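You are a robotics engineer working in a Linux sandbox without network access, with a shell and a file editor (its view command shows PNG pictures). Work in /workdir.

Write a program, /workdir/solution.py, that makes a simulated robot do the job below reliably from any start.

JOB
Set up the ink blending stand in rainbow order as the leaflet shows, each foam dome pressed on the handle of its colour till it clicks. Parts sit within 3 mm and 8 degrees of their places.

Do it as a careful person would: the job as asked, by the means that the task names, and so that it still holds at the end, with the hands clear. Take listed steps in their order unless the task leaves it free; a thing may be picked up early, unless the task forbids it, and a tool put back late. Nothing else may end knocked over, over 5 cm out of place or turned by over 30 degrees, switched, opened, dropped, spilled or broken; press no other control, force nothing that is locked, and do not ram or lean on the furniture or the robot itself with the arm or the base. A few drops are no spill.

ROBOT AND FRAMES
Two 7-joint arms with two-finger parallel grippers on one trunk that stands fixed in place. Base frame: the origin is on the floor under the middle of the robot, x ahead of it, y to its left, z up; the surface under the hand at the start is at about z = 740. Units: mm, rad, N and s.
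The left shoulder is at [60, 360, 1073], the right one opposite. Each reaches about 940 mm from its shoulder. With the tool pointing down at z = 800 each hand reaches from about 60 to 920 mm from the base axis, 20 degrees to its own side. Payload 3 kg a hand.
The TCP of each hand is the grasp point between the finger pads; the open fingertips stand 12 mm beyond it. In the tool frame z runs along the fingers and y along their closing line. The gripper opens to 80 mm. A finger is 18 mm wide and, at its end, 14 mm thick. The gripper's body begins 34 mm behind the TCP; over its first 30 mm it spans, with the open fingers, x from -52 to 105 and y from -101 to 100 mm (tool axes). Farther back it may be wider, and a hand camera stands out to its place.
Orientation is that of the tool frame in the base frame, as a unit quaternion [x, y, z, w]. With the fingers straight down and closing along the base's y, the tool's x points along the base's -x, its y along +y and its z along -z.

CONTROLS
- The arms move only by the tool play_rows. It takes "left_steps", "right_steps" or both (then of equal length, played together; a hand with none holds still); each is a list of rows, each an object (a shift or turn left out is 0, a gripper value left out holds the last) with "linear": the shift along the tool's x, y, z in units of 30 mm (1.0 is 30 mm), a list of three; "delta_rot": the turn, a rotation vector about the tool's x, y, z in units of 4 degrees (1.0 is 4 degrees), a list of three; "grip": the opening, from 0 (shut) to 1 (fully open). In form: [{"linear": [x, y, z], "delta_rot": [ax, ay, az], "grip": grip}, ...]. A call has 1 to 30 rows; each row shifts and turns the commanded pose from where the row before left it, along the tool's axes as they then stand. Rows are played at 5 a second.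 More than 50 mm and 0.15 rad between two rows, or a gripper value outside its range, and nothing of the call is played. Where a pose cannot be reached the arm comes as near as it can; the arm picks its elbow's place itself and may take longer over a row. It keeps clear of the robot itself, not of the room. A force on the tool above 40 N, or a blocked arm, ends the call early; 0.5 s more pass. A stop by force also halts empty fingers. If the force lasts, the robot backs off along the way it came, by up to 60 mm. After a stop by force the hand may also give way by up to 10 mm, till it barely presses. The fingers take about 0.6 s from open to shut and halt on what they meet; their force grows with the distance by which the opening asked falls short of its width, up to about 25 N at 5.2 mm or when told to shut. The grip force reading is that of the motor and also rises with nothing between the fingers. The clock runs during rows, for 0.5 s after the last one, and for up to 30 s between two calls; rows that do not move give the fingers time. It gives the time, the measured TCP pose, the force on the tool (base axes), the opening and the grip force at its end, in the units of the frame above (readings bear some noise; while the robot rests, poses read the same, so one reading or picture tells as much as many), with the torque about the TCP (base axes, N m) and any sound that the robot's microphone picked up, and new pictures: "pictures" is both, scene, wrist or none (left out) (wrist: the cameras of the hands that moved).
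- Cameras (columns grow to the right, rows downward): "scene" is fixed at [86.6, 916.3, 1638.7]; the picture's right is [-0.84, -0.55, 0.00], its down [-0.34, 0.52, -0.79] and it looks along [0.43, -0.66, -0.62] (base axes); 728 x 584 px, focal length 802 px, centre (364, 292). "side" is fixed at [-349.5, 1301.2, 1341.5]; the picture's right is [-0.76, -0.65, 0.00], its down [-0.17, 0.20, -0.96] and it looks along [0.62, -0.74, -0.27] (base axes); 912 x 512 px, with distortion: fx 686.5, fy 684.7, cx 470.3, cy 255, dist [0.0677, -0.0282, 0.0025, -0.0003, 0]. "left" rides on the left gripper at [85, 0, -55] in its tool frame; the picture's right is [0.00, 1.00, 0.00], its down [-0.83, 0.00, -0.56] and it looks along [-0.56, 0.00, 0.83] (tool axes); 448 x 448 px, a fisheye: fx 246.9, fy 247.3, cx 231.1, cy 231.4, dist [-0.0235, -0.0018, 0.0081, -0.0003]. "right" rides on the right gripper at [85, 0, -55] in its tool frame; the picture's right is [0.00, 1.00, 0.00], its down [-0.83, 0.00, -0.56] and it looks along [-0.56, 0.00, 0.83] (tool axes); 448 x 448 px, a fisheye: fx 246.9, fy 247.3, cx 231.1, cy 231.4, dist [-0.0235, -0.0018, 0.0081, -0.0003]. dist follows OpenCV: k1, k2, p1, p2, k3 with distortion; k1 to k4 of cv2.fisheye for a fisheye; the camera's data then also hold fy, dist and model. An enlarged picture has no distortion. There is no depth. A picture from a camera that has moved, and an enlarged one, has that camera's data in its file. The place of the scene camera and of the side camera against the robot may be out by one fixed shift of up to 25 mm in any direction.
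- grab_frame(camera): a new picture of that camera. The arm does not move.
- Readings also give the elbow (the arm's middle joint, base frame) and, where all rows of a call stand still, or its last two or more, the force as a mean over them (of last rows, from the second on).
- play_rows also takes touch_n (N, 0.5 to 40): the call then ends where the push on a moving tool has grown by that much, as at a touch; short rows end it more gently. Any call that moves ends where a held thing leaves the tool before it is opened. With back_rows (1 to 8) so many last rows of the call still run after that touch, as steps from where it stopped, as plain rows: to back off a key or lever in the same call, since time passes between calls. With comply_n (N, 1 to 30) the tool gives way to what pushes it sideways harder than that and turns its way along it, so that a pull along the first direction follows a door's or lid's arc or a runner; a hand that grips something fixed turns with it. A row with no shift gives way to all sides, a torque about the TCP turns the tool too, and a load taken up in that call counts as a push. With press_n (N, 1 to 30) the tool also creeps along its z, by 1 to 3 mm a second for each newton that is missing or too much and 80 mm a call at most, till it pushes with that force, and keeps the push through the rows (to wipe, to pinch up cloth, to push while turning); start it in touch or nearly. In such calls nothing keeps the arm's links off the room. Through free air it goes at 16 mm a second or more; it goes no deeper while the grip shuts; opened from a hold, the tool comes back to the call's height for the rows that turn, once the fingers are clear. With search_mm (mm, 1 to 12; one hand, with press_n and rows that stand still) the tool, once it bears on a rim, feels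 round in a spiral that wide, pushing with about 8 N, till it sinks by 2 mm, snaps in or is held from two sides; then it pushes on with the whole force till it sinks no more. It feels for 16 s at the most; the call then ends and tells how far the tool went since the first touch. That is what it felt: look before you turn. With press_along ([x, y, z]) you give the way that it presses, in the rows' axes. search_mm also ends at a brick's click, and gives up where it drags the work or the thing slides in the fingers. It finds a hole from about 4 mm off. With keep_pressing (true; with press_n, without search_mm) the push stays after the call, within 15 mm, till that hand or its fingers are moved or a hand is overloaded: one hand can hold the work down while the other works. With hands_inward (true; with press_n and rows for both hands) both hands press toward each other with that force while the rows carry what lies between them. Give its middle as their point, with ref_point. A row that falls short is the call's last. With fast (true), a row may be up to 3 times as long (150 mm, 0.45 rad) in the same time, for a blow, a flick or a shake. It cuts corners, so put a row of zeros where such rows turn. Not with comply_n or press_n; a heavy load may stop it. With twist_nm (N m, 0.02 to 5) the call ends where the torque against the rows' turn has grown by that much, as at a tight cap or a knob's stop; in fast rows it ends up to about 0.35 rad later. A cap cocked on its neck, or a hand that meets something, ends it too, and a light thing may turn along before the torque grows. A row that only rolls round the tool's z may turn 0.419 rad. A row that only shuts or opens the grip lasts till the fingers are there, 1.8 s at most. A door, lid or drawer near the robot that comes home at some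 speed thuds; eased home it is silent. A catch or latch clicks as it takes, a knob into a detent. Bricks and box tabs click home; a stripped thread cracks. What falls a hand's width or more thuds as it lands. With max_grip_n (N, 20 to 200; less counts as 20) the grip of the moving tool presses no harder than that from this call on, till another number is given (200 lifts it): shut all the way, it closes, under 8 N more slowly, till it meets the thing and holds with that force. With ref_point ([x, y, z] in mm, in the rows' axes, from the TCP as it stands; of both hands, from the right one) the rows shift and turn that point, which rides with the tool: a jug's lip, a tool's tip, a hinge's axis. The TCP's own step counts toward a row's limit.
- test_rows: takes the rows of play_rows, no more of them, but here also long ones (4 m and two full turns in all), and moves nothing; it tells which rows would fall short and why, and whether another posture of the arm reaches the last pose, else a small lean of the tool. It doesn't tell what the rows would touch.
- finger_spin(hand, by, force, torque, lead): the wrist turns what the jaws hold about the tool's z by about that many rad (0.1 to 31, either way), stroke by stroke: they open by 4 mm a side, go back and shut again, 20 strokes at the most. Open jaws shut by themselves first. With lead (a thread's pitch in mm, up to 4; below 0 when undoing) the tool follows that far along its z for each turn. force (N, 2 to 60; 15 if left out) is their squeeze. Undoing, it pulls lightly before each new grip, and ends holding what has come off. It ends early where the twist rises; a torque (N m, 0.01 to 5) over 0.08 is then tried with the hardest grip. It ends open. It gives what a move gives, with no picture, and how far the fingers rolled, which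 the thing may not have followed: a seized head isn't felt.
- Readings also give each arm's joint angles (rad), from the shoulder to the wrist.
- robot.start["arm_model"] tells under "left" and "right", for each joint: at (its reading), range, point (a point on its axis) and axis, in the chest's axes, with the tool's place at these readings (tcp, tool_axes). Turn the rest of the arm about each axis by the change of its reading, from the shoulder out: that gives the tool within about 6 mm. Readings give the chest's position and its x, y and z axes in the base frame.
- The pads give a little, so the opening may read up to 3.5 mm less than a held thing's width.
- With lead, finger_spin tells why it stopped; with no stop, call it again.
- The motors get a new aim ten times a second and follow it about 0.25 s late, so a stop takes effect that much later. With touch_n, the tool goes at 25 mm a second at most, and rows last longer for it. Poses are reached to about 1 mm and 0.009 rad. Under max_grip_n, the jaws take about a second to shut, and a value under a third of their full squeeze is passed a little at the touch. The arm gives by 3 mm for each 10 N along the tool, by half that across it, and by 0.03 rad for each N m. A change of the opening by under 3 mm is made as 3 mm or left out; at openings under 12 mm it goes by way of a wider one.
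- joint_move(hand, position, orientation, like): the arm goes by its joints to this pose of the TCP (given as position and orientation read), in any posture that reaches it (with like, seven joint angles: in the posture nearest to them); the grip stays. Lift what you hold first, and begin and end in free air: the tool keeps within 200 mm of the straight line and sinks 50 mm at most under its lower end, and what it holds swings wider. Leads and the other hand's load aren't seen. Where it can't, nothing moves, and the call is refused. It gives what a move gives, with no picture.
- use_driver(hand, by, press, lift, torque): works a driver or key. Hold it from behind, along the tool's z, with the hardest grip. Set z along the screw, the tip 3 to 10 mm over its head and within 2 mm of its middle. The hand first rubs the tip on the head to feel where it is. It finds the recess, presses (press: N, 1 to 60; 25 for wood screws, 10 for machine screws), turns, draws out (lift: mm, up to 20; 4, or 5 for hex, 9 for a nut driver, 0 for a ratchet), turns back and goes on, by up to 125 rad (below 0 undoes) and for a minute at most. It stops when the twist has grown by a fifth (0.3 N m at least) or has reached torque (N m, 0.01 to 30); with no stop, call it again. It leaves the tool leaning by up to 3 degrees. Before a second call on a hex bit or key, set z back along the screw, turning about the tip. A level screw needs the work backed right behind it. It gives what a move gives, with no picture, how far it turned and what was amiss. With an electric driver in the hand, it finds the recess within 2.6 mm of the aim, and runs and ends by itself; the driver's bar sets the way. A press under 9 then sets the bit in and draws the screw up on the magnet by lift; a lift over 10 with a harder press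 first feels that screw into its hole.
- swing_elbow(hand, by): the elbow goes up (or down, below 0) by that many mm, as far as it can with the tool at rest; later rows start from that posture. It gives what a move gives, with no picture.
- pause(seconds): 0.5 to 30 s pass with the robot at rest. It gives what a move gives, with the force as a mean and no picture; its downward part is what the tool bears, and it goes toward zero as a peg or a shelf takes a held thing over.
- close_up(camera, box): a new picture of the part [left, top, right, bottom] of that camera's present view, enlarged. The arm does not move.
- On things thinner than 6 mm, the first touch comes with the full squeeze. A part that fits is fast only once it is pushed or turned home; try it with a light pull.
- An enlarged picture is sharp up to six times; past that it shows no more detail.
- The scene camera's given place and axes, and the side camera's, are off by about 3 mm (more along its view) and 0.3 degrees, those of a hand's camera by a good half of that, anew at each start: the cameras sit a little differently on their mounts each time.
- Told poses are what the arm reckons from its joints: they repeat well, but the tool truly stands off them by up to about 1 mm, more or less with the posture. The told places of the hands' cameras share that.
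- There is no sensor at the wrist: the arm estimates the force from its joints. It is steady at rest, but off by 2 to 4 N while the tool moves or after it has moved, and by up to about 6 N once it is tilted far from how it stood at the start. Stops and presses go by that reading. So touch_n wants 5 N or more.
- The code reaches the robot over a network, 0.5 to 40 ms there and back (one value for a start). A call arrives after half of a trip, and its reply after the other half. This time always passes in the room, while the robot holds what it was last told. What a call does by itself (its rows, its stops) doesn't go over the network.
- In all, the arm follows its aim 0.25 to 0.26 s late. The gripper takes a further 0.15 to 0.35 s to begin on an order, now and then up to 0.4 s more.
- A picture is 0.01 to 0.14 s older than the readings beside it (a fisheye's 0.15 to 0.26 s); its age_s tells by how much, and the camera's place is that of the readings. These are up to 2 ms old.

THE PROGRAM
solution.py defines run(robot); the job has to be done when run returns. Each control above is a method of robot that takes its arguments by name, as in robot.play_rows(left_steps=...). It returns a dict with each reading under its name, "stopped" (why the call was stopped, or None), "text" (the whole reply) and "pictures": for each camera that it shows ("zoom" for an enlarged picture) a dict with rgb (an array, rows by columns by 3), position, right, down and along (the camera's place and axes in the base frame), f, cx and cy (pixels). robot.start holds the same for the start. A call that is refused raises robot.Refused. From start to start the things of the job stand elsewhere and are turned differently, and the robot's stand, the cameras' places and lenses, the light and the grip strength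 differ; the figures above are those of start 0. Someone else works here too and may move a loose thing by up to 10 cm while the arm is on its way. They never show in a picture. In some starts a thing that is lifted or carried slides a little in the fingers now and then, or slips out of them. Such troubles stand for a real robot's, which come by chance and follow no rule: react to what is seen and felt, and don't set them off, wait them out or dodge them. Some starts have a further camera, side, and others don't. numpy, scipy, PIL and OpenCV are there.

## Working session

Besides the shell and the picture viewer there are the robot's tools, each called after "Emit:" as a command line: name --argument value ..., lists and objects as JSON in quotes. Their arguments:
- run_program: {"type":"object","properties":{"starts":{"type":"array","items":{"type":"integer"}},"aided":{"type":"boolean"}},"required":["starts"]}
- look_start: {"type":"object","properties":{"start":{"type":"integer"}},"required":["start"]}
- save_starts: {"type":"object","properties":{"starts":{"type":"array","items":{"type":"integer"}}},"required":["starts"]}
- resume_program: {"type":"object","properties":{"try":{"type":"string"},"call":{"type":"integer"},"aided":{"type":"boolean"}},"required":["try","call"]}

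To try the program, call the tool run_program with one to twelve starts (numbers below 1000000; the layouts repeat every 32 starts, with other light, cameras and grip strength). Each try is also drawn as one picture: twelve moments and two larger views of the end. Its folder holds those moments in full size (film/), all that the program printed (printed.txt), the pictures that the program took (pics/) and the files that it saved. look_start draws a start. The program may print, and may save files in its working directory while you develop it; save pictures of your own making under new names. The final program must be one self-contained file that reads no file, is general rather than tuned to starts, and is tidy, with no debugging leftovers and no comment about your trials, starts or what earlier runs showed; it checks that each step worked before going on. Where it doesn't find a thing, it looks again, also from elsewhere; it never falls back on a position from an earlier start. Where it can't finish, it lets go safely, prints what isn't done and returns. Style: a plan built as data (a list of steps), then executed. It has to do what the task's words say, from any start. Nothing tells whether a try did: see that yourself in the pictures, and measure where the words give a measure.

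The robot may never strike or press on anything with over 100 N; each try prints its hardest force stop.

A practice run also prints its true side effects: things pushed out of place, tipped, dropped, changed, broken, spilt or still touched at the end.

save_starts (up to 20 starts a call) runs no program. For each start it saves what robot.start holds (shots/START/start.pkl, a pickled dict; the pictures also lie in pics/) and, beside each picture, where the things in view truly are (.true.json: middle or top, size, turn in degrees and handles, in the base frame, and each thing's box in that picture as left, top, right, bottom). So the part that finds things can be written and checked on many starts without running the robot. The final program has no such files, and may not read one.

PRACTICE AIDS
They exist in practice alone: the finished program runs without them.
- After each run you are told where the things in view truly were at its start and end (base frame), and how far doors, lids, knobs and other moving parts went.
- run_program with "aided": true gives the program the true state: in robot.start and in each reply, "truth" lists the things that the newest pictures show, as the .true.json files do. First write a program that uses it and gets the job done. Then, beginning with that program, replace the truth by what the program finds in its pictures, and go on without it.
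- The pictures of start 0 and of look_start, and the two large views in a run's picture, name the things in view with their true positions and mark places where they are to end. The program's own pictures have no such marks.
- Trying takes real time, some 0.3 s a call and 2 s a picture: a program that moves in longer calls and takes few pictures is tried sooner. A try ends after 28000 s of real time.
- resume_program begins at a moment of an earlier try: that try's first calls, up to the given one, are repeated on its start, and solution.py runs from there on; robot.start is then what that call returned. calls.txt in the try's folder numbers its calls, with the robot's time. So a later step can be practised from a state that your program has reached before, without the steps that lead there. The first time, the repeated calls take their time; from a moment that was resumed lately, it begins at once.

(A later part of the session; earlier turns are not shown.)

```bash
cd /workdir && cat src/20_vision.py src/30_world.py
```

```text
# ---------------------------------------------------------------- pictures

# Hue range in degrees, saturation range and least brightness, with the table's top taken as white.
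TINTS = {
    "red": (-15, 13, 0.38, 2, 0.1), "orange": (13, 33, 0.62, 2, 0.45), "yellow": (40, 62, 0.54, 2, 0.3),
    "green": (85, 170, 0.28, 2, 0.1), "blue": (195, 240, 0.32, 2, 0.1), "purple": (245, 305, 0.27, 2, 0.1),
    "stand": (18, 40, 0.42, 0.72, 0.15), "board": (20, 44, 0.20, 0.43, 0.45),
}
FISHEYE_RADIUS = 238
HAND_BODY = [box_skin((-21, y, -75), (22, y + 26, -33), 13) for y in range(-104, 104, 26)]
FINGER = [box_skin((-9, 0, -6), (9, 14, 12), 9),
          np.vstack([box_skin((-9, 7, -7), (9, 15, -5), 9), box_skin((-11, 11, -34), (11, 26, -22), 8)])]


def finger_lumps(opening):
    return [(lump + Y * opening / 2) * [1, side, 1] for lump in FINGER for side in (1, -1)]


def sample(image, pixels):
    """Bilinear look-up at an array of (column, row) pairs; 0 outside the picture."""
    pixels = np.asarray(pixels, np.float32) - 0.5
    return cv2.remap(image, pixels, None, cv2.INTER_LINEAR, borderMode=cv2.BORDER_CONSTANT)


class View:
    """One picture of a hand's camera, white-balanced, with what is needed to project into it."""

    def __init__(self, picture, tool, opening, offset, white):
        self.picture, self.tool, self.opening = picture, tool, opening
        self.axes = np.array([picture["right"], picture["down"], picture["along"]])
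        self.eye = picture["position"] + tool[:3, :3] @ offset
        self.rgb = (picture["rgb"] / white).astype(np.float32)
        self.hsv = cv2.cvtColor(self.rgb, cv2.COLOR_RGB2HSV)
        self.fisheye = picture.get("model") == "fisheye"
        self.centre = np.array([picture["cx"], picture["cy"]])
        self.focal = np.array([picture["f"], picture.get("fy", picture["f"])])
        self.masks = {}
        rows, columns = np.indices(self.rgb.shape[:2])
        lens = np.hypot(columns - self.centre[0], rows - self.centre[1]) < FISHEYE_RADIUS
        self.lens = self.open = (lens | (not self.fisheye)).astype(np.float32)
        self.open = self.clear_of(carry(tool, lump) for lump in HAND_BODY + finger_lumps(opening))

    def project(self, points):
        x, y, z = np.moveaxis((points - self.eye) @ self.axes.T, -1, 0)
        if self.fisheye:
            radius = np.hypot(x, y) + 1e-9
            angle = np.minimum(np.arctan2(radius, z), 1.6)
            scale = angle * np.polyval([*self.picture["dist"][::-1], 1], angle * angle) / radius
        else:
            scale = 1 / np.maximum(z, 5)
        return np.stack([x * scale, y * scale], -1) * self.focal + self.centre

    def ray(self, pixel):
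        flat = (pixel - self.centre) / self.focal
        if self.fisheye:
            flat = cv2.fisheye.undistortPoints(flat.reshape(1, 1, 2), np.eye(3), np.array(self.picture["dist"]))
        return unit(np.append(flat, 1) @ self.axes)

    def clear_of(self, lumps):
        """Mask of the pixels that neither the hand nor these convex lumps cover."""
        clear = self.open.copy()
        for lump in lumps:
            outline = cv2.convexHull(np.clip(self.project(lump), -2e4, 2e4).astype(np.int32))
            cv2.fillConvexPoly(clear, outline, 0)
        return clear

    def sees(self, point):
        return sample(self.open, self.project(point)[None, None])[0, 0] > 0.9

    def mask(self, tint):
        """How much each pixel, from 0 to 1, has this tint."""
        if tint not in self.masks:
            first, last, pale, deep, dark = TINTS[tint]
            hue, saturation, value = cv2.split(self.hsv)
            off_hue = np.abs((hue - (first + last) / 2 + 180) % 360 - 180) - (last - first) / 2
            margin = np.minimum.reduce([-off_hue / 5, (saturation - pale) / 0.12,
                                        (deep - saturation) / 0.12, (value - dark) / 0.1])
            self.masks[tint] = np.clip(margin + 0.5, 0, 1)
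        return self.masks[tint]


# ---------------------------------------------------------------- fitting shapes to pictures

def measure_edges(shape, tint, pose, view, clear, reach):
    """Look across each edge for where it is in the picture.

    Returns points, normals, offsets along the normals, strengths (0 to 1), kinds and mm per pixel.
    """
    points, normals, coloured = shape.edges(pose, view.eye)
    pixel = np.linalg.norm(pose[:3, 3] - view.eye) / view.focal[0]
    if len(points):
        pixel = np.median(np.linalg.norm(points - view.eye, axis=1)) / view.focal[0]
        rim = view.project(points[:, None] + normals[:, None] * (np.array([[-2.5], [0], [2.5]]) * pixel))
        keep = (sample(clear, rim).min(1) > 0.9) & (coloured | (reach <= max(2.5, 2.5 * pixel)))
        points, normals, coloured = points[keep], normals[keep], coloured[keep]
    if not len(points):
        return points, normals, np.zeros(0), np.zeros(0), coloured, pixel
    step = max(0.8 * pixel, reach / 12)
    span = int(np.ceil(reach / step))
    offsets = np.arange(-span - 3, span + 4) * step
    pixels = view.project(points[:, None] + normals[:, None] * offsets[:, None])
    rgb, mask, free = sample(view.rgb, pixels), sample(view.mask(tint), pixels), sample(clear, pixels) > 0.9

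    def drop(values):
        return (values[:, 1:-5] + values[:, 2:-4] - values[:, 4:-2] - values[:, 5:-1]) / 2

    contrast = np.linalg.norm(drop(rgb), axis=-1) / (np.linalg.norm(rgb[:, 3:-3], axis=-1) + 0.3)
    strength = np.where(coloured[:, None], drop(mask), contrast / (contrast + 0.12))
    strength = np.maximum(strength, 0) * (free[:, 1:-5] & free[:, 5:-1])
    best = np.argmax(strength * (contrast + 0.1) * np.exp(-0.5 * (offsets[3:-3] / reach) ** 2), 1)
    index = np.arange(len(points))
    near = rgb[index[:, None], best[:, None] + np.arange(7)]
    inner, outer = near[:, :2].mean(1, keepdims=True), near[:, -2:].mean(1, keepdims=True)
    share = ((near[:, 1:-1] - outer) * (inner - outer)).sum(-1) / (((inner - outer) ** 2).sum(-1) + 1e-6)
    found = offsets[best + 3] + (np.clip(share, 0, 1).sum(1) - 2.5) * step
    return points, normals, found, strength[index, best], coloured, pixel


def fit(shape, tint, pose, views, reaches, slack, cover=(), held=False):
    """Refine a pose on the edges in the views, looking less far in each round.

    `slack` tells how far (three shifts, three turns) the pose may be off, and `cover` lists lumps that
    hide the shape. Returns the pose and the share of the coloured edges that are where it puts them.
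    """
    clears = [view.lens if held else view.clear_of(cover) for view in views]
    stiffness = np.diag(1 / np.square(slack))
    moved, support = np.zeros(6), 0.0
    for reach in reaches:
        middle = carry(pose, shape.middle)
        rows = []
        for view, clear in zip(views, clears):
            points, normals, found, strength, coloured, pixel = measure_edges(shape, tint, pose, view, clear, reach)
            rows.append(np.column_stack([normals, np.cross(points - middle, normals), found, strength, coloured,
                                         np.full(len(found), pixel)]))
        rows = np.vstack(rows)
        if len(rows) < 12:
            return pose, 0.0
        slopes, (found, strength, coloured, pixel) = rows[:, :6], rows[:, 6:].T
        trust = strength ** 2 / (pixel ** 2 + 0.2 ** 2)
        change = np.zeros(6)
        for width in (1.0, 0.5, 0.25, 0.2):
            scale = np.maximum(reach * width, 0.7 * pixel)
            weighted = slopes.T * (trust / (1 + ((found - slopes @ change) / scale) ** 2) ** 2)
            change = np.linalg.solve(weighted @ slopes + stiffness, weighted @ found - stiffness @ moved)
        moved += change
        pose = frame(middle + change[:3], turn(change[3:])) @ frame(-middle) @ pose
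        hit = np.abs(found - slopes @ change) < np.maximum(1.2 * pixel, 0.7)
        support = (np.minimum(strength * 2, 1) * hit * coloured).sum() / max(coloured.sum(), 12)
    return pose, support


def search(shape, tint, rests, centre, radius, views):
    """The pose, out of resting poses slid over a grid around `centre`, that fits the outlines best."""
    steps = np.arange(-radius, radius + 1, 3.5)
    shifts = grid(steps, steps, [0]).reshape(-1, 3)
    best = (-np.inf, None)
    for rest in rests:
        pose = shifted(rest, (centre - carry(rest, shape.middle)) * [1, 1, 0])
        middle = carry(pose, shape.middle)
        gain, count = np.zeros(len(shifts)), 10.0
        for view in views:
            points, normals, coloured = shape.edges(pose, view.eye)
            points, normals = points[coloured][::2], normals[coloured][::2]
            slide = (view.project(middle + shifts) - view.project(middle))[:, None]
            inner, outer = (view.project(points + normals * gap) + slide for gap in (-2.2, 2.2))
            free = sample(view.open, outer)
            gain += ((sample(view.mask(tint), inner) - sample(view.mask(tint), outer)) * free).sum(1)
            count += free.sum(1)
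        score = gain / count
        if score.max() > best[0]:
            best = (score.max(), shifted(pose, shifts[score.argmax()]))
    return best[1]


def mosaic(views, layers, places):
    """Mean of picture layers over the views at a grid of places; near views count most."""
    total, weights = 0.0, 1e-3
    for view in views:
        pixels = view.project(places)
        weight = sample(view.open, pixels) / (1 + (np.linalg.norm(places - view.eye, axis=-1) / 450) ** 6)
        total = total + np.array([sample(layer, pixels) for layer in layers(view)]) * weight
        weights = weights + weight
    return total / weights, weights


def best_rectangle(evidence, places, size, rim, yaws):
    """Pose on the table of the rectangle that has the most evidence inside and the least in its rim."""
    cell = places[1, 0, 0] - places[0, 0, 0]
    steps = np.arange(-round(max(size) * 0.8 / cell), round(max(size) * 0.8 / cell) + 1) * cell
    best = (-np.inf, None)
    for yaw in yaws:
        local = np.abs(grid(steps, steps, [0])[:, :, 0] @ turn(Z * yaw))[..., :2] - np.divide(size, 2)
        inside, wider = (np.clip(0.5 - (local - margin).max(-1) / cell, 0, 1) for margin in (0, rim))
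        kernel = inside / inside.sum() - (wider - inside) / (wider - inside).sum()
        score = cv2.filter2D(evidence.astype(np.float32), -1, kernel, borderType=cv2.BORDER_CONSTANT)
        if score.max() > best[0]:
            x, y, _ = places.reshape(-1, 3)[score.argmax()]
            best = (score.max(), frame((x, y, TABLE), turn(Z * yaw)))
    return best


def table_white(pictures):
    """The colour of the bare table, which fills most of the upper part of a hand's picture."""
    pixels = np.concatenate([p["rgb"][15:130, 110:350].reshape(-1, 3) for p in pictures]).astype(float) + 1
    blueness = pixels[:, 2] / pixels[:, 0]
    return np.median(pixels[blueness > np.median(blueness) - 0.08], 0)


def camera_offset(views):
    """How far the camera sits off its told place, in tool axes, judged by the two open finger pads."""
    view = views[0]
    brightest = np.max([cv2.GaussianBlur(v.rgb.mean(-1), (0, 0), 0.7) for v in views], 0)
    across, pads = np.zeros((3, 3)), np.zeros(3)
    for side in (1, -1):
        pad = np.array([2.1, side * (view.opening / 2 + 4), 1.2])
        corner = view.project(carry(view.tool, pad)).astype(int) - 42
        patch = brightest[corner[1]:corner[1] + 84, corner[0]:corner[0] + 84]
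        dark = np.clip((1.9 - patch / np.median(patch[36:48, 36:48])) / 0.5 + 0.5, 0, 1)
        labels = cv2.connectedComponents((dark > 0).astype(np.uint8))[1]
        dark = dark * (labels == np.bincount(labels[36:48, 36:48].ravel()).argmax())
        pixel = corner + 0.5 + (np.indices(dark.shape)[::-1] * dark).sum((1, 2)) / dark.sum()
        ray = view.ray(pixel) @ view.tool[:3, :3]
        across += np.eye(3) - np.outer(ray, ray)
        pads += (np.eye(3) - np.outer(ray, ray)) @ pad
    offset = np.linalg.solve(across, pads) - carry(np.linalg.inv(view.tool), view.eye)
    return offset if np.linalg.norm(offset) < 8 else np.zeros(3)


# ---------------------------------------------------------------- what is known of the table

BOARD_TOP = TABLE + 9
LEAFLET_WIDTH, LEAFLET_DEPTH, LEAFLET_SLOPE = 420, 150, 1.73
AREA = grid(np.arange(280, 1140, 4), np.arange(-1020, 640, 4), [TABLE])[:, :, 0]
SEATS = {"ink": (-34, 10), "handle": (34, 8), "dome": (34, 70)}   # y and z of a part's base on the stand
SURE = {"ink": 0.38, "handle": 0.52, "dome": 0.68}                # support that tells a part from others of its colour
LOOSE = np.array([8, 8, 8, 0.3, 0.3, 0.3])
FLAT = np.array([8, 8, 2, 0.004, 0.004, 0.2])
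ON_TABLE = np.array([8, 8, 0.01, 1e-4, 1e-4, 0.2])


@dataclass(eq=False)
class Part:
    kind: str
    colour: str
    pose: np.ndarray = None
    done: bool = False
    last_place: np.ndarray = None
    misses: list = field(default_factory=list)

    @property
    def shape(self):
        return SHAPES[self.kind]

    @property
    def middle(self):
        return carry(self.pose, self.shape.middle)

    def lumps(self, grown=1.0):
        middle = self.shape.middle
        return [carry(self.pose, middle + (lump - middle) * grown) for lump in self.shape.lumps]

    def __str__(self):
        return f"{self.colour} {self.kind}"


def resting_poses(kind, floors, upset):
    """The ways in which a part can rest on floors of these heights; `upset` adds those after a fall."""
    ways = {"ink": [(0, 15, 90)], "handle": [(0, 360, 360), (83, 20, 360)], "dome": [(0, 360, 360)]}[kind]
    if upset:
        ways += {"ink": [(90, 20, 360), (180, 15, 90)], "handle": [(25, 45, 360)],
                 "dome": [(180, 360, 360), (30, 60, 360), (90, 45, 360), (135, 45, 360)]}[kind]
    axes = [turn(Z * yaw * DEG) @ turn(Y * tilt * DEG) for tilt, step, last in ways for yaw in range(0, last, step)]
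    return [frame(Z * (floor - (SHAPES[kind].skin @ a[2]).min()), a) for a in axes for floor in floors]


def nearest_views(views, point, count):
    seeing = [view for view in views if view.sees(point)]
    return sorted(seeing, key=lambda view: np.linalg.norm(view.eye - point) / view.focal[0])[:count]


class World:
    def __init__(self):
        self.parts = [Part(kind, colour) for kind in SEATS for colour in RAINBOW]
        self.stand = None
        self.boards = []
        self.leaflet = None
        self.back_wall = self.right_wall = None
        self.bare = None

    def part(self, kind, colour):
        return next(p for p in self.parts if (p.kind, p.colour) == (kind, colour))

    def others(self, part=None):
        return [p for p in self.parts if p is not part and p.pose is not None]

    def seat(self, part):
        """Where a part belongs; a dome belongs on its handle as that stands."""
        handle = self.part("handle", part.colour)
        if part.kind == "dome" and handle.done:
            return frame(carry(handle.pose, Z * 62), self.stand[:3, :3])
        return self.stand @ frame(((RAINBOW.index(part.colour) - 2.5) * 52, *SEATS[part.kind]))

    def cover(self, view, point, but=None):
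        """The lumps of the parts that are nearer to the camera than a point is."""
        distance = np.linalg.norm(point - view.eye)
        return [lump for other in self.others(but) for lump in other.lumps(1.06)
                if np.linalg.norm(lump.mean(0) - view.eye) < distance and np.linalg.norm(other.middle - point) < 170]

    def find_room(self, views):
        """Walls, leaflet, boards and the bare stretches of the table."""
        (light, colourful, wood), seen = mosaic(
            views, lambda v: (np.log(v.rgb.mean(-1) + 0.02), v.hsv[..., 1], v.mask("board")), AREA)
        self.bare = (colourful < 0.18) & (light > -0.9) & (seen > 0.3)
        xs, ys = AREA[:, 0, 0], AREA[0, :, 1]
        rise = np.zeros_like(light)
        rise[1:-1] = np.clip(light[2:] - light[:-2], -0.15, 0.15) * (xs[1:-1, None] > 740) * self.bare[2:]
        self.leaflet = best_rectangle(rise, AREA, (8, LEAFLET_WIDTH), 20, np.arange(-12, 13) * DEG)[1]

        def groove(profile, places, first, last):
            depth = np.minimum(np.roll(profile, 5), np.roll(profile, -5)) - profile
            return places[np.argmax(np.where((places > first) & (places < last), depth, -9))]

        beside = (np.abs(ys - self.leaflet[1, 3]) > 300) & (ys > -700) & (ys < 450)
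        self.back_wall = groove(np.median(light[:, beside], 1), xs, self.leaflet[0, 3] + LEAFLET_DEPTH, 1115)
        self.right_wall = groove(np.median(light[(xs > 400) & (xs < 950)], 0), ys, -995, -620)
        self.boards = []
        for _ in range(2):
            score, pose = best_rectangle(wood, AREA, (222, 228), 14, np.arange(-45, 45, 1.5) * DEG)
            if score > 0.25:
                self.boards.append(self.fit_board(pose, nearest_views(views, pose[:3, 3], 4)))
                wood = wood * (np.linalg.norm(AREA - pose[:3, 3], axis=-1) > 160)

    @staticmethod
    def fit_board(pose, views):
        """Kind and pose of a board; one that shows dark holes is a rack with rails."""
        holes = np.array([[x, y, 24] for x, y in product(RAILS, (-68, 0, 68))])
        poses = [pose @ frame(axes=quarter) for quarter in quarter_turns()]
        places = np.array([carry(p, np.vstack([holes, holes + Y * 24])) for p in poses])
        value = mosaic(views, lambda v: [v.hsv[..., 2]], places)[0][0]
        shade = value[:, :6].mean(1) / np.median(value[:, 6:])
        kind = "rack" if shade.min() < 0.74 else "board"
        return kind, fit(SHAPES[kind], "board", poses[shade.argmin()], views, (8, 5, 3, 2.5), ON_TABLE)[0]

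    def find_stand(self, views, cover=()):
        """Look for the stand anywhere in the views; tell whether it was found."""
        places = AREA + Z * 20
        (wood,), seen = mosaic(views, lambda v: [v.mask("stand")], places)
        evidence = (wood - 0.3) * np.minimum(seen * 5, 1)
        pose = best_rectangle(evidence, places, (332, 132), 16, np.arange(0, 180, 2) * DEG)[1]
        poses = [pose, pose @ frame(axes=turn(Z * np.pi))]
        if self.stand is None:
            rows = np.array([carry(p, [[x, 34, 28] for x in np.arange(-130, 131, 52)]) for p in poses])
            pose = poses[mosaic(views, lambda v: [v.rgb.mean(-1)], rows)[0][0].mean(1).argmin()]
        else:
            pose = max(poses, key=lambda p: p[:3, 0] @ self.stand[:3, 0])
        pose, support = fit(SHAPES["stand"], "stand", pose, views, (10, 6, 4, 2.5, 2), FLAT, cover)
        if support > 0.4:
            self.move_stand(pose)
        return support > 0.4

    def move_stand(self, pose):
        pose = frame(pose[:3, 3], turn(Z * np.arctan2(pose[1, 0], pose[0, 0])))
        for part in self.parts:
            if part.done:
                part.pose = pose @ np.linalg.inv(self.stand) @ part.pose
        self.stand = pose

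    def find_parts(self, wanted, views, upset=False):
        """Look for these parts anywhere in the views; those that are not found get no pose."""
        for part in wanted:
            part.pose = None
        colours = sorted({part.colour for part in wanted})
        levels = np.array([mosaic(views, lambda v: [v.mask(c) for c in colours], AREA + Z * height)[0]
                           for height in (12, 24, 38, 58)])
        floor = self.floor_height(AREA)
        in_front = ~self.behind_leaflet(AREA)
        for colour, votes in zip(colours, levels.swapaxes(0, 1)):
            votes = np.max([cv2.GaussianBlur(v, (0, 0), 1.8) for v in votes], 0) * in_front
            peaks = np.argwhere((votes == cv2.dilate(votes, np.ones((9, 9)))) & (votes > 0.2))
            finds = []
            for i, j in sorted(peaks, key=lambda peak: -votes[tuple(peak)])[:8]:
                near = floor[max(i - 5, 0):i + 6, max(j - 5, 0):j + 6]
                floors = {near.min(), min(near.max(), BOARD_TOP), *([floor[i, j]] if upset else [])}
                chosen = nearest_views(views, AREA[i, j] + Z * 25, 4)
                for part in wanted:
                    if part.colour == colour and chosen:
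                        start = search(part.shape, colour, resting_poses(part.kind, floors, upset),
                                       AREA[i, j], 28 if part.kind == "handle" else 17.5, chosen)
                        finds.append((*fit(part.shape, colour, start, chosen, (5, 4, 3, 2), LOOSE), part))
            for pose, support, part in sorted(finds, key=lambda find: -find[1]):
                middle = carry(pose, part.shape.middle)
                taken = any(other.colour == colour and other.shape.depth(carry(np.linalg.inv(other.pose), middle)) > -7
                            for other in self.others())
                if part.pose is None and support > SURE[part.kind] and not taken:
                    part.pose = pose
                    part.dbg = (support, sorted([round(f[1], 2) for f in finds if f[2] is part])[::-1])  # dev

    def behind_leaflet(self, places):
        local = carry(np.linalg.inv(self.leaflet), places)
        return (local[..., 0] > 5) & (np.abs(local[..., 1]) < LEAFLET_WIDTH / 2)

    def floor_height(self, places):
        """Height of the table, a board, a rail or the stand under these places."""
        height = np.full(places.shape[:-1], TABLE)
        for kind, pose in self.boards + [("stand", self.stand)]:
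            local = carry(np.linalg.inv(pose), places)[..., :2]
            for lump in SHAPES[kind].lumps:
                over = box_depth(local, lump.min(0)[:2], lump.max(0)[:2]) > 0
                height[over] = np.maximum(height[over], TABLE + lump[:, 2].max())
        return height

    def solids(self, but):
        """Convex lumps of everything on and around the table, save one part."""
        lumps = [carry(pose, lump) for kind, pose in self.boards + [("stand", self.stand)] for lump in SHAPES[kind].lumps]
        lumps += [lump for other in self.others(but) for lump in other.lumps()]
        half = LEAFLET_WIDTH / 2 + 2
        lumps += [carry(self.leaflet, box_skin((x, -half, 0), (240, half, (x + 4) * LEAFLET_SLOPE), 999))
                  for x in range(0, LEAFLET_DEPTH, 3)]
        return lumps + [box_skin((self.back_wall - 6, -1200, 0), (1300, 900, 2000), 9999),
                        box_skin((0, -1200, 0), (1300, self.right_wall + 6, 2000), 9999)]


class Relief:
    """The height of the highest thing over each place of the table."""
    CORNER, CELL, SIZE = np.array([0, -1200]), 1.5, (850, 1400)

    def __init__(self, lumps):
        self.heights = np.full(self.SIZE, TABLE, np.float32)
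        self.widened = {}
        for lump in sorted(lumps, key=lambda lump: lump[:, 2].max()):
            outline = cv2.convexHull(self.cells(lump)[:, ::-1].astype(np.int32))
            cv2.fillConvexPoly(self.heights, outline, max(lump[:, 2].max(), TABLE))

    def cells(self, points):
        return np.rint((points[..., :2] - self.CORNER) / self.CELL).astype(int)

    def overlap(self, points, margin):
        """How far each set of points has to rise to clear everything within `margin` to its sides."""
        if margin not in self.widened:
            disc = cv2.getStructuringElement(cv2.MORPH_ELLIPSE, (2 * round(margin / self.CELL) + 1,) * 2)
            self.widened[margin] = cv2.dilate(self.heights, disc)
        heights = self.widened[margin].take(self.cells(points) @ [self.SIZE[1], 1], mode="clip")
        return (heights - points[..., 2]).max(-1)
```

```bash
cd /workdir && cat src/50_grasps.py dev/devnotes.py
```

```text
# ---------------------------------------------------------------- choosing grasps and places

@dataclass(frozen=True)
class Grip:
    """How one kind of part is taken; heights count from the part's base, and angles are in degrees."""
    bands: tuple        # (height, width) of the places for the pads; all but the first serve on a lying part only
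    play: float         # how far the middle of the pads may be off a band
    squeeze: float      # the opening asked for while the part is held
    turns: int          # the number of ways round in which it may be held
    skews: tuple        # (about its axis, across it): how the jaws may be askew when nothing else will do
    side: int           # its tilt when it lies on its side
    seat_tips: float    # height of the fingertips when it is taken to its seat
    seat_pitch: int     # how far the tool may then be pitched against the part
    seat_drop: float    # how far above its seat it may be let go

    @property
    def width(self):
        return self.bands[0][1]


GRIPS = {
    "ink": Grip(((12, 36),), 15, 0, 4, tuple(product((0, -10, 10, -20, 20), (0, -10, 10, -20, 20))), 90, 14.5, 20, 6.5),
    "handle": Grip(((56.3, 31.6), (32, 19), (14, 19.8)), 7, 0, 36, tuple(product([0], (0, -11, 11, -22, 22))),
                   83, 48, 20, 4),
    "dome": Grip(((10, 31.8),), 6, 27, 24, ((0, 0), (0, -10), (0, 10)), 0, 2.5, 0, 0),
}
GAP = 6.0
HAND = np.concatenate([box_skin(low, high, 12) for low, high in (
    ((-22, -102, -100), (22, 102, -34)), ((-53, -13, -83), (-29, 13, -44)), ((20, -14, -100), (112, 14, -68)),
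    ((73, -14, -68), (96, 14, -47)), ((-46, -90, -150), (46, 90, -108)), ((-50, -50, -270), (50, 50, -150)))])
FINGER_SKIN = np.concatenate([box_skin(low, high, 5) for low, high in (
    ((-9, 0, -6), (9, 14, 12)), ((-10, 5, -14), (10, 20, -6)), ((-11, 8, -34), (11, 26, -14)))])
FOREARM = 65 * unit(box_skin((-1, -1, -1), (1, 1, 0), 0.4))


@dataclass
class Option:
    """A pose for one arm's tool, to take a part or to put it somewhere."""
    cost: float
    arm: Arm
    pose: np.ndarray
    opening: float = 0.0
    direct: bool = False


def spins(kind):
    count = GRIPS[kind].turns
    return np.array([frame(axes=turn(Z * 2 * np.pi * k / count)) for k in range(count)])


def carry_all(poses, points):
    return points @ poses[:, :3, :3].swapaxes(1, 2) + poses[:, None, :3, 3]


def rate(arm, poses, relief, opening, most_lift, part=None):
    """Lift tool poses clear of the relief; returns the costs and poses of those that will do.

    `part` is the relief of a part that the fingers have to pass on their way down.
    """
    poses = poses[(np.linalg.norm(arm.wrist(poses) - arm.shoulder, axis=1) < 722) & (poses[:, 2, 2] < -0.46)]
    poses = poses[(abs(arm.roll(poses)) < 160 * DEG) & (arm.bend(poses) > -25 * DEG)]
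    fingers = np.vstack([(FINGER_SKIN + Y * opening / 2) * [1, side, 1] for side in (1, -1)])
    poses = poses[relief.overlap(carry_all(poses, fingers[::3]), 1.5) < most_lift]
    wrist = arm.wrist(poses)
    forearm = [(wrist + unit(arm.shoulder - wrist) * along)[:, None] + FOREARM for along in (0, 80, 160)]
    points = np.concatenate([carry_all(poses, np.vstack([HAND, fingers])), *forearm], 1)
    tight, fair, ample = (np.maximum(relief.overlap(points, margin) + 1.5, 0) for margin in (1.5, 4.5, 9))
    lift = np.where(fair <= most_lift, fair, tight)
    stretch = np.linalg.norm(wrist + np.outer(lift, Z) - arm.shoulder, axis=1)
    good = (lift <= most_lift) & (stretch < 718)
    if part is not None:
        good &= part.overlap(points, 1.5) <= lift
    poses[:, 2, 3] += lift
    sight = carry_all(poses, np.linspace(0.25, 0.9, 12)[:, None] * CAMERA) + Z * np.linspace(0, 25, 12)[:, None]
    costs = (1.2 * np.arccos(np.clip(-poses[:, 2, 2], -1, 1)) + 0.25 * lift + 4.0 * (fair > lift) + (ample > lift + 1)
             + 1.5 * (relief.overlap(sight, 4.5) > 0) + np.maximum(stretch - 695, 0) ** 2 / 120
             + 4 * np.maximum(abs(arm.roll(poses)) - 130 * DEG, 0) + 4 * np.maximum(10 * DEG - arm.bend(poses), 0))
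    return costs[good], poses[good]


def effort(arm, poses):
    """A small cost for turning the hand away from how it stands."""
    turning = np.abs(arm.roll(poses) - arm.roll(arm.pose)) + np.linalg.norm(poses[:, :3, 2] - arm.pose[:3, 2], axis=1)
    return 0.1 * turning + 0.8 * np.minimum(turning / (12 * DEG), 1)


class Planner:
    """Finds ways to take one part and to put it in its seat or, failing that, on a free spot.

    A hold is the tool's pose in the frame of the part.
    """

    def __init__(self, world, arms, part, lumps=()):
        self.world, self.arms, self.part, self.grip = world, arms, part, GRIPS[part.kind]
        self.relief = Relief(world.solids(but=part) + list(lumps))

    def places(self, arm, hold, targets, drop=4.0):
        """Costs and tool poses for putting the part, held this way, on the targets."""
        poses = (np.reshape(targets, (-1, 1, 4, 4)) @ spins(self.part.kind) @ hold).reshape(-1, 4, 4)
        return rate(arm, poses, self.relief, self.grip.width + 8, drop)

    def seatings(self, arm, hold):
        return self.places(arm, hold, [self.world.seat(self.part)], self.grip.seat_drop)

    def standings(self, arm, hold):
        return self.places(arm, hold, self.spots[0])

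    def layings(self, arm, hold):
        return self.places(arm, hold, self.spots[1])

    @cached_property
    def spots(self):
        """Poses on bare table from which the part is easier to take on: upright ones and ones on its side."""
        places = AREA[::6, ::6].reshape(-1, 3)
        bare = cv2.erode(self.world.bare.astype(np.uint8), np.ones((19, 19)))[::6, ::6].ravel() > 0
        places = places[bare & (places[:, 0] > 345) & (places[:, 1] < 430)]
        room = sum(self.relief.overlap(places[:, None], margin) < 1 for margin in (30, 48, 66, 90))
        seat = self.world.seat(self.part)
        last = min(self.arms, key=lambda arm: np.linalg.norm(seat[:3, 3] - arm.shoulder))
        far = np.linalg.norm((places - last.shoulder)[:, :2], axis=1) > 740
        cost = np.linalg.norm(places - seat[:3, 3], axis=1) / 250 - room + 99 * (far | (room < 1))
        upright, lying = [], []
        while len(upright) < 4 and cost.min() < 50:
            spot = places[cost.argmin()]
            cost = cost + 1.5 * (np.linalg.norm(places - spot, axis=1) < 120) + 99 * (cost == cost.min())
            upright.append(frame(spot, seat[:3, :3]))
            for yaw in (150, 180, 210) if self.grip.side else ():
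                axes = turn(Z * (last.bearing(spot) + yaw * DEG)) @ turn(Y * self.grip.side * DEG)
                middle = axes @ self.part.shape.middle * [1, 1, 0]
                lying.append(frame(spot - middle - Z * (self.part.shape.skin @ axes[2]).min(), axes))
        return upright, lying

    def seating_holds(self):
        """Holds as (hold, opening, most lift, cost)."""
        grip = self.grip
        for pitch in np.arange(-grip.seat_pitch, grip.seat_pitch + 1, 10) * DEG:
            height = grip.seat_tips + 12 * np.cos(pitch) + 9 * abs(np.sin(pitch))
            yield frame(Z * height, turn(Y * pitch) @ DOWN), grip.width + 2 * GAP, 1.5, 4.5 * abs(pitch)

    def moving_holds(self, goal, skews):
        """Holds for bringing the part to the tilt `goal`; keeping back from the band gains reach."""
        grip, tilt = self.grip, tilt_of(self.part.pose) / DEG
        pitches = [p for p in range(-180, 180, 6) if max(abs(abs(p) - tilt), abs(abs(p) - goal)) <= 60]
        for (height, width), (skew, roll), pitch, back in product(
                grip.bands if 45 < tilt < 135 else grip.bands[:1], skews, pitches, np.array([0, 0.4, 0.8]) * grip.play):
            axes = Rotation.from_euler("ZXY", (skew, roll, pitch), degrees=True).as_matrix() @ DOWN
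            askew = np.hypot(skew, roll)
            yield (frame(Z * height, axes) @ frame(-Z * (3 + back)), width + 2 * GAP + 0.45 * askew,
                   max(grip.play - back, 1.5), 0.2 * back + 0.15 * askew)

    def grasps(self, direct=True):
        """Options for taking the part, the best first; with `direct` false, none that lead to its seat."""
        grip, own, options = self.grip, Relief(self.part.lumps()), []
        ways = [(0, self.seating_holds(), self.seatings)] if direct else []
        for extra, skews in ((0, grip.skews[:1]), (2, grip.skews[1:])):
            ways.append((5 + extra, self.moving_holds(0, skews), self.standings))
            if grip.side and tilt_of(self.part.pose) > 45 * DEG:
                ways.append((8 + extra, self.moving_holds(grip.side, skews), self.layings))
        turned = self.part.pose @ spins(self.part.kind)
        for base, holds, onward in ways:
            if min((option.cost for option in options), default=np.inf) < base + 2.5:
                continue
            for (hold, opening, most_lift, extra), arm in product(holds, self.arms):
                costs, poses = rate(arm, turned @ hold, self.relief, opening, most_lift, own)
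                if len(costs):
                    costs += base + extra + effort(arm, poses) + onward(arm, hold)[0].min(initial=np.inf)
                    for miss in self.part.misses:
                        costs += 3.0 * (np.linalg.norm(poses[:, :3, :3] - miss[:3, :3], axis=(1, 2)) < 0.5)
                    options += [Option(cost, arm, pose, opening, base == 0)
                                for cost, pose in zip(costs, poses) if cost < np.inf]
        return sorted(options, key=lambda option: option.cost)

    def follow(self, option, moved):
        """The same grasp on the part after its pose was corrected by `moved`, or None if it is blocked now."""
        pose = shifted(option.pose, carry(moved, option.pose[:3, 3]) - option.pose[:3, 3])
        _, poses = rate(option.arm, pose[None], self.relief, option.opening, 3.0, Relief(self.part.lumps()))
        return replace(option, pose=poses[0]) if len(poses) else None


# dev helpers
import time as _time
def note(*a): print(*a, flush=True)
def note_reply(arm, reply):
    extra = {k: v for k, v in reply.items() if not k.startswith(('left', 'right', 'chest', 'truth', 'pictures', 'text', 'time', 'stopped'))}
    if reply['stopped'] or extra: note('    ! t', reply['time'], (reply['stopped'] or '').split(';')[0][:90], extra, reply[arm.side + '_wrist_force'])
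def r1(v, n=1): return np.round(v, n).tolist()
T0 = _time.time()
def describe(o):
    return '%s c%.1f %s tilt %d roll %d bend %d o%d%s' % (o.arm.side, o.cost, r1(o.pose[:3, 3], 0), np.degrees(np.arccos(min(1, -o.pose[2, 2]))), o.arm.roll(o.pose) / DEG, o.arm.bend(o.pose) / DEG, o.opening, ' direct' if o.direct else '')
```

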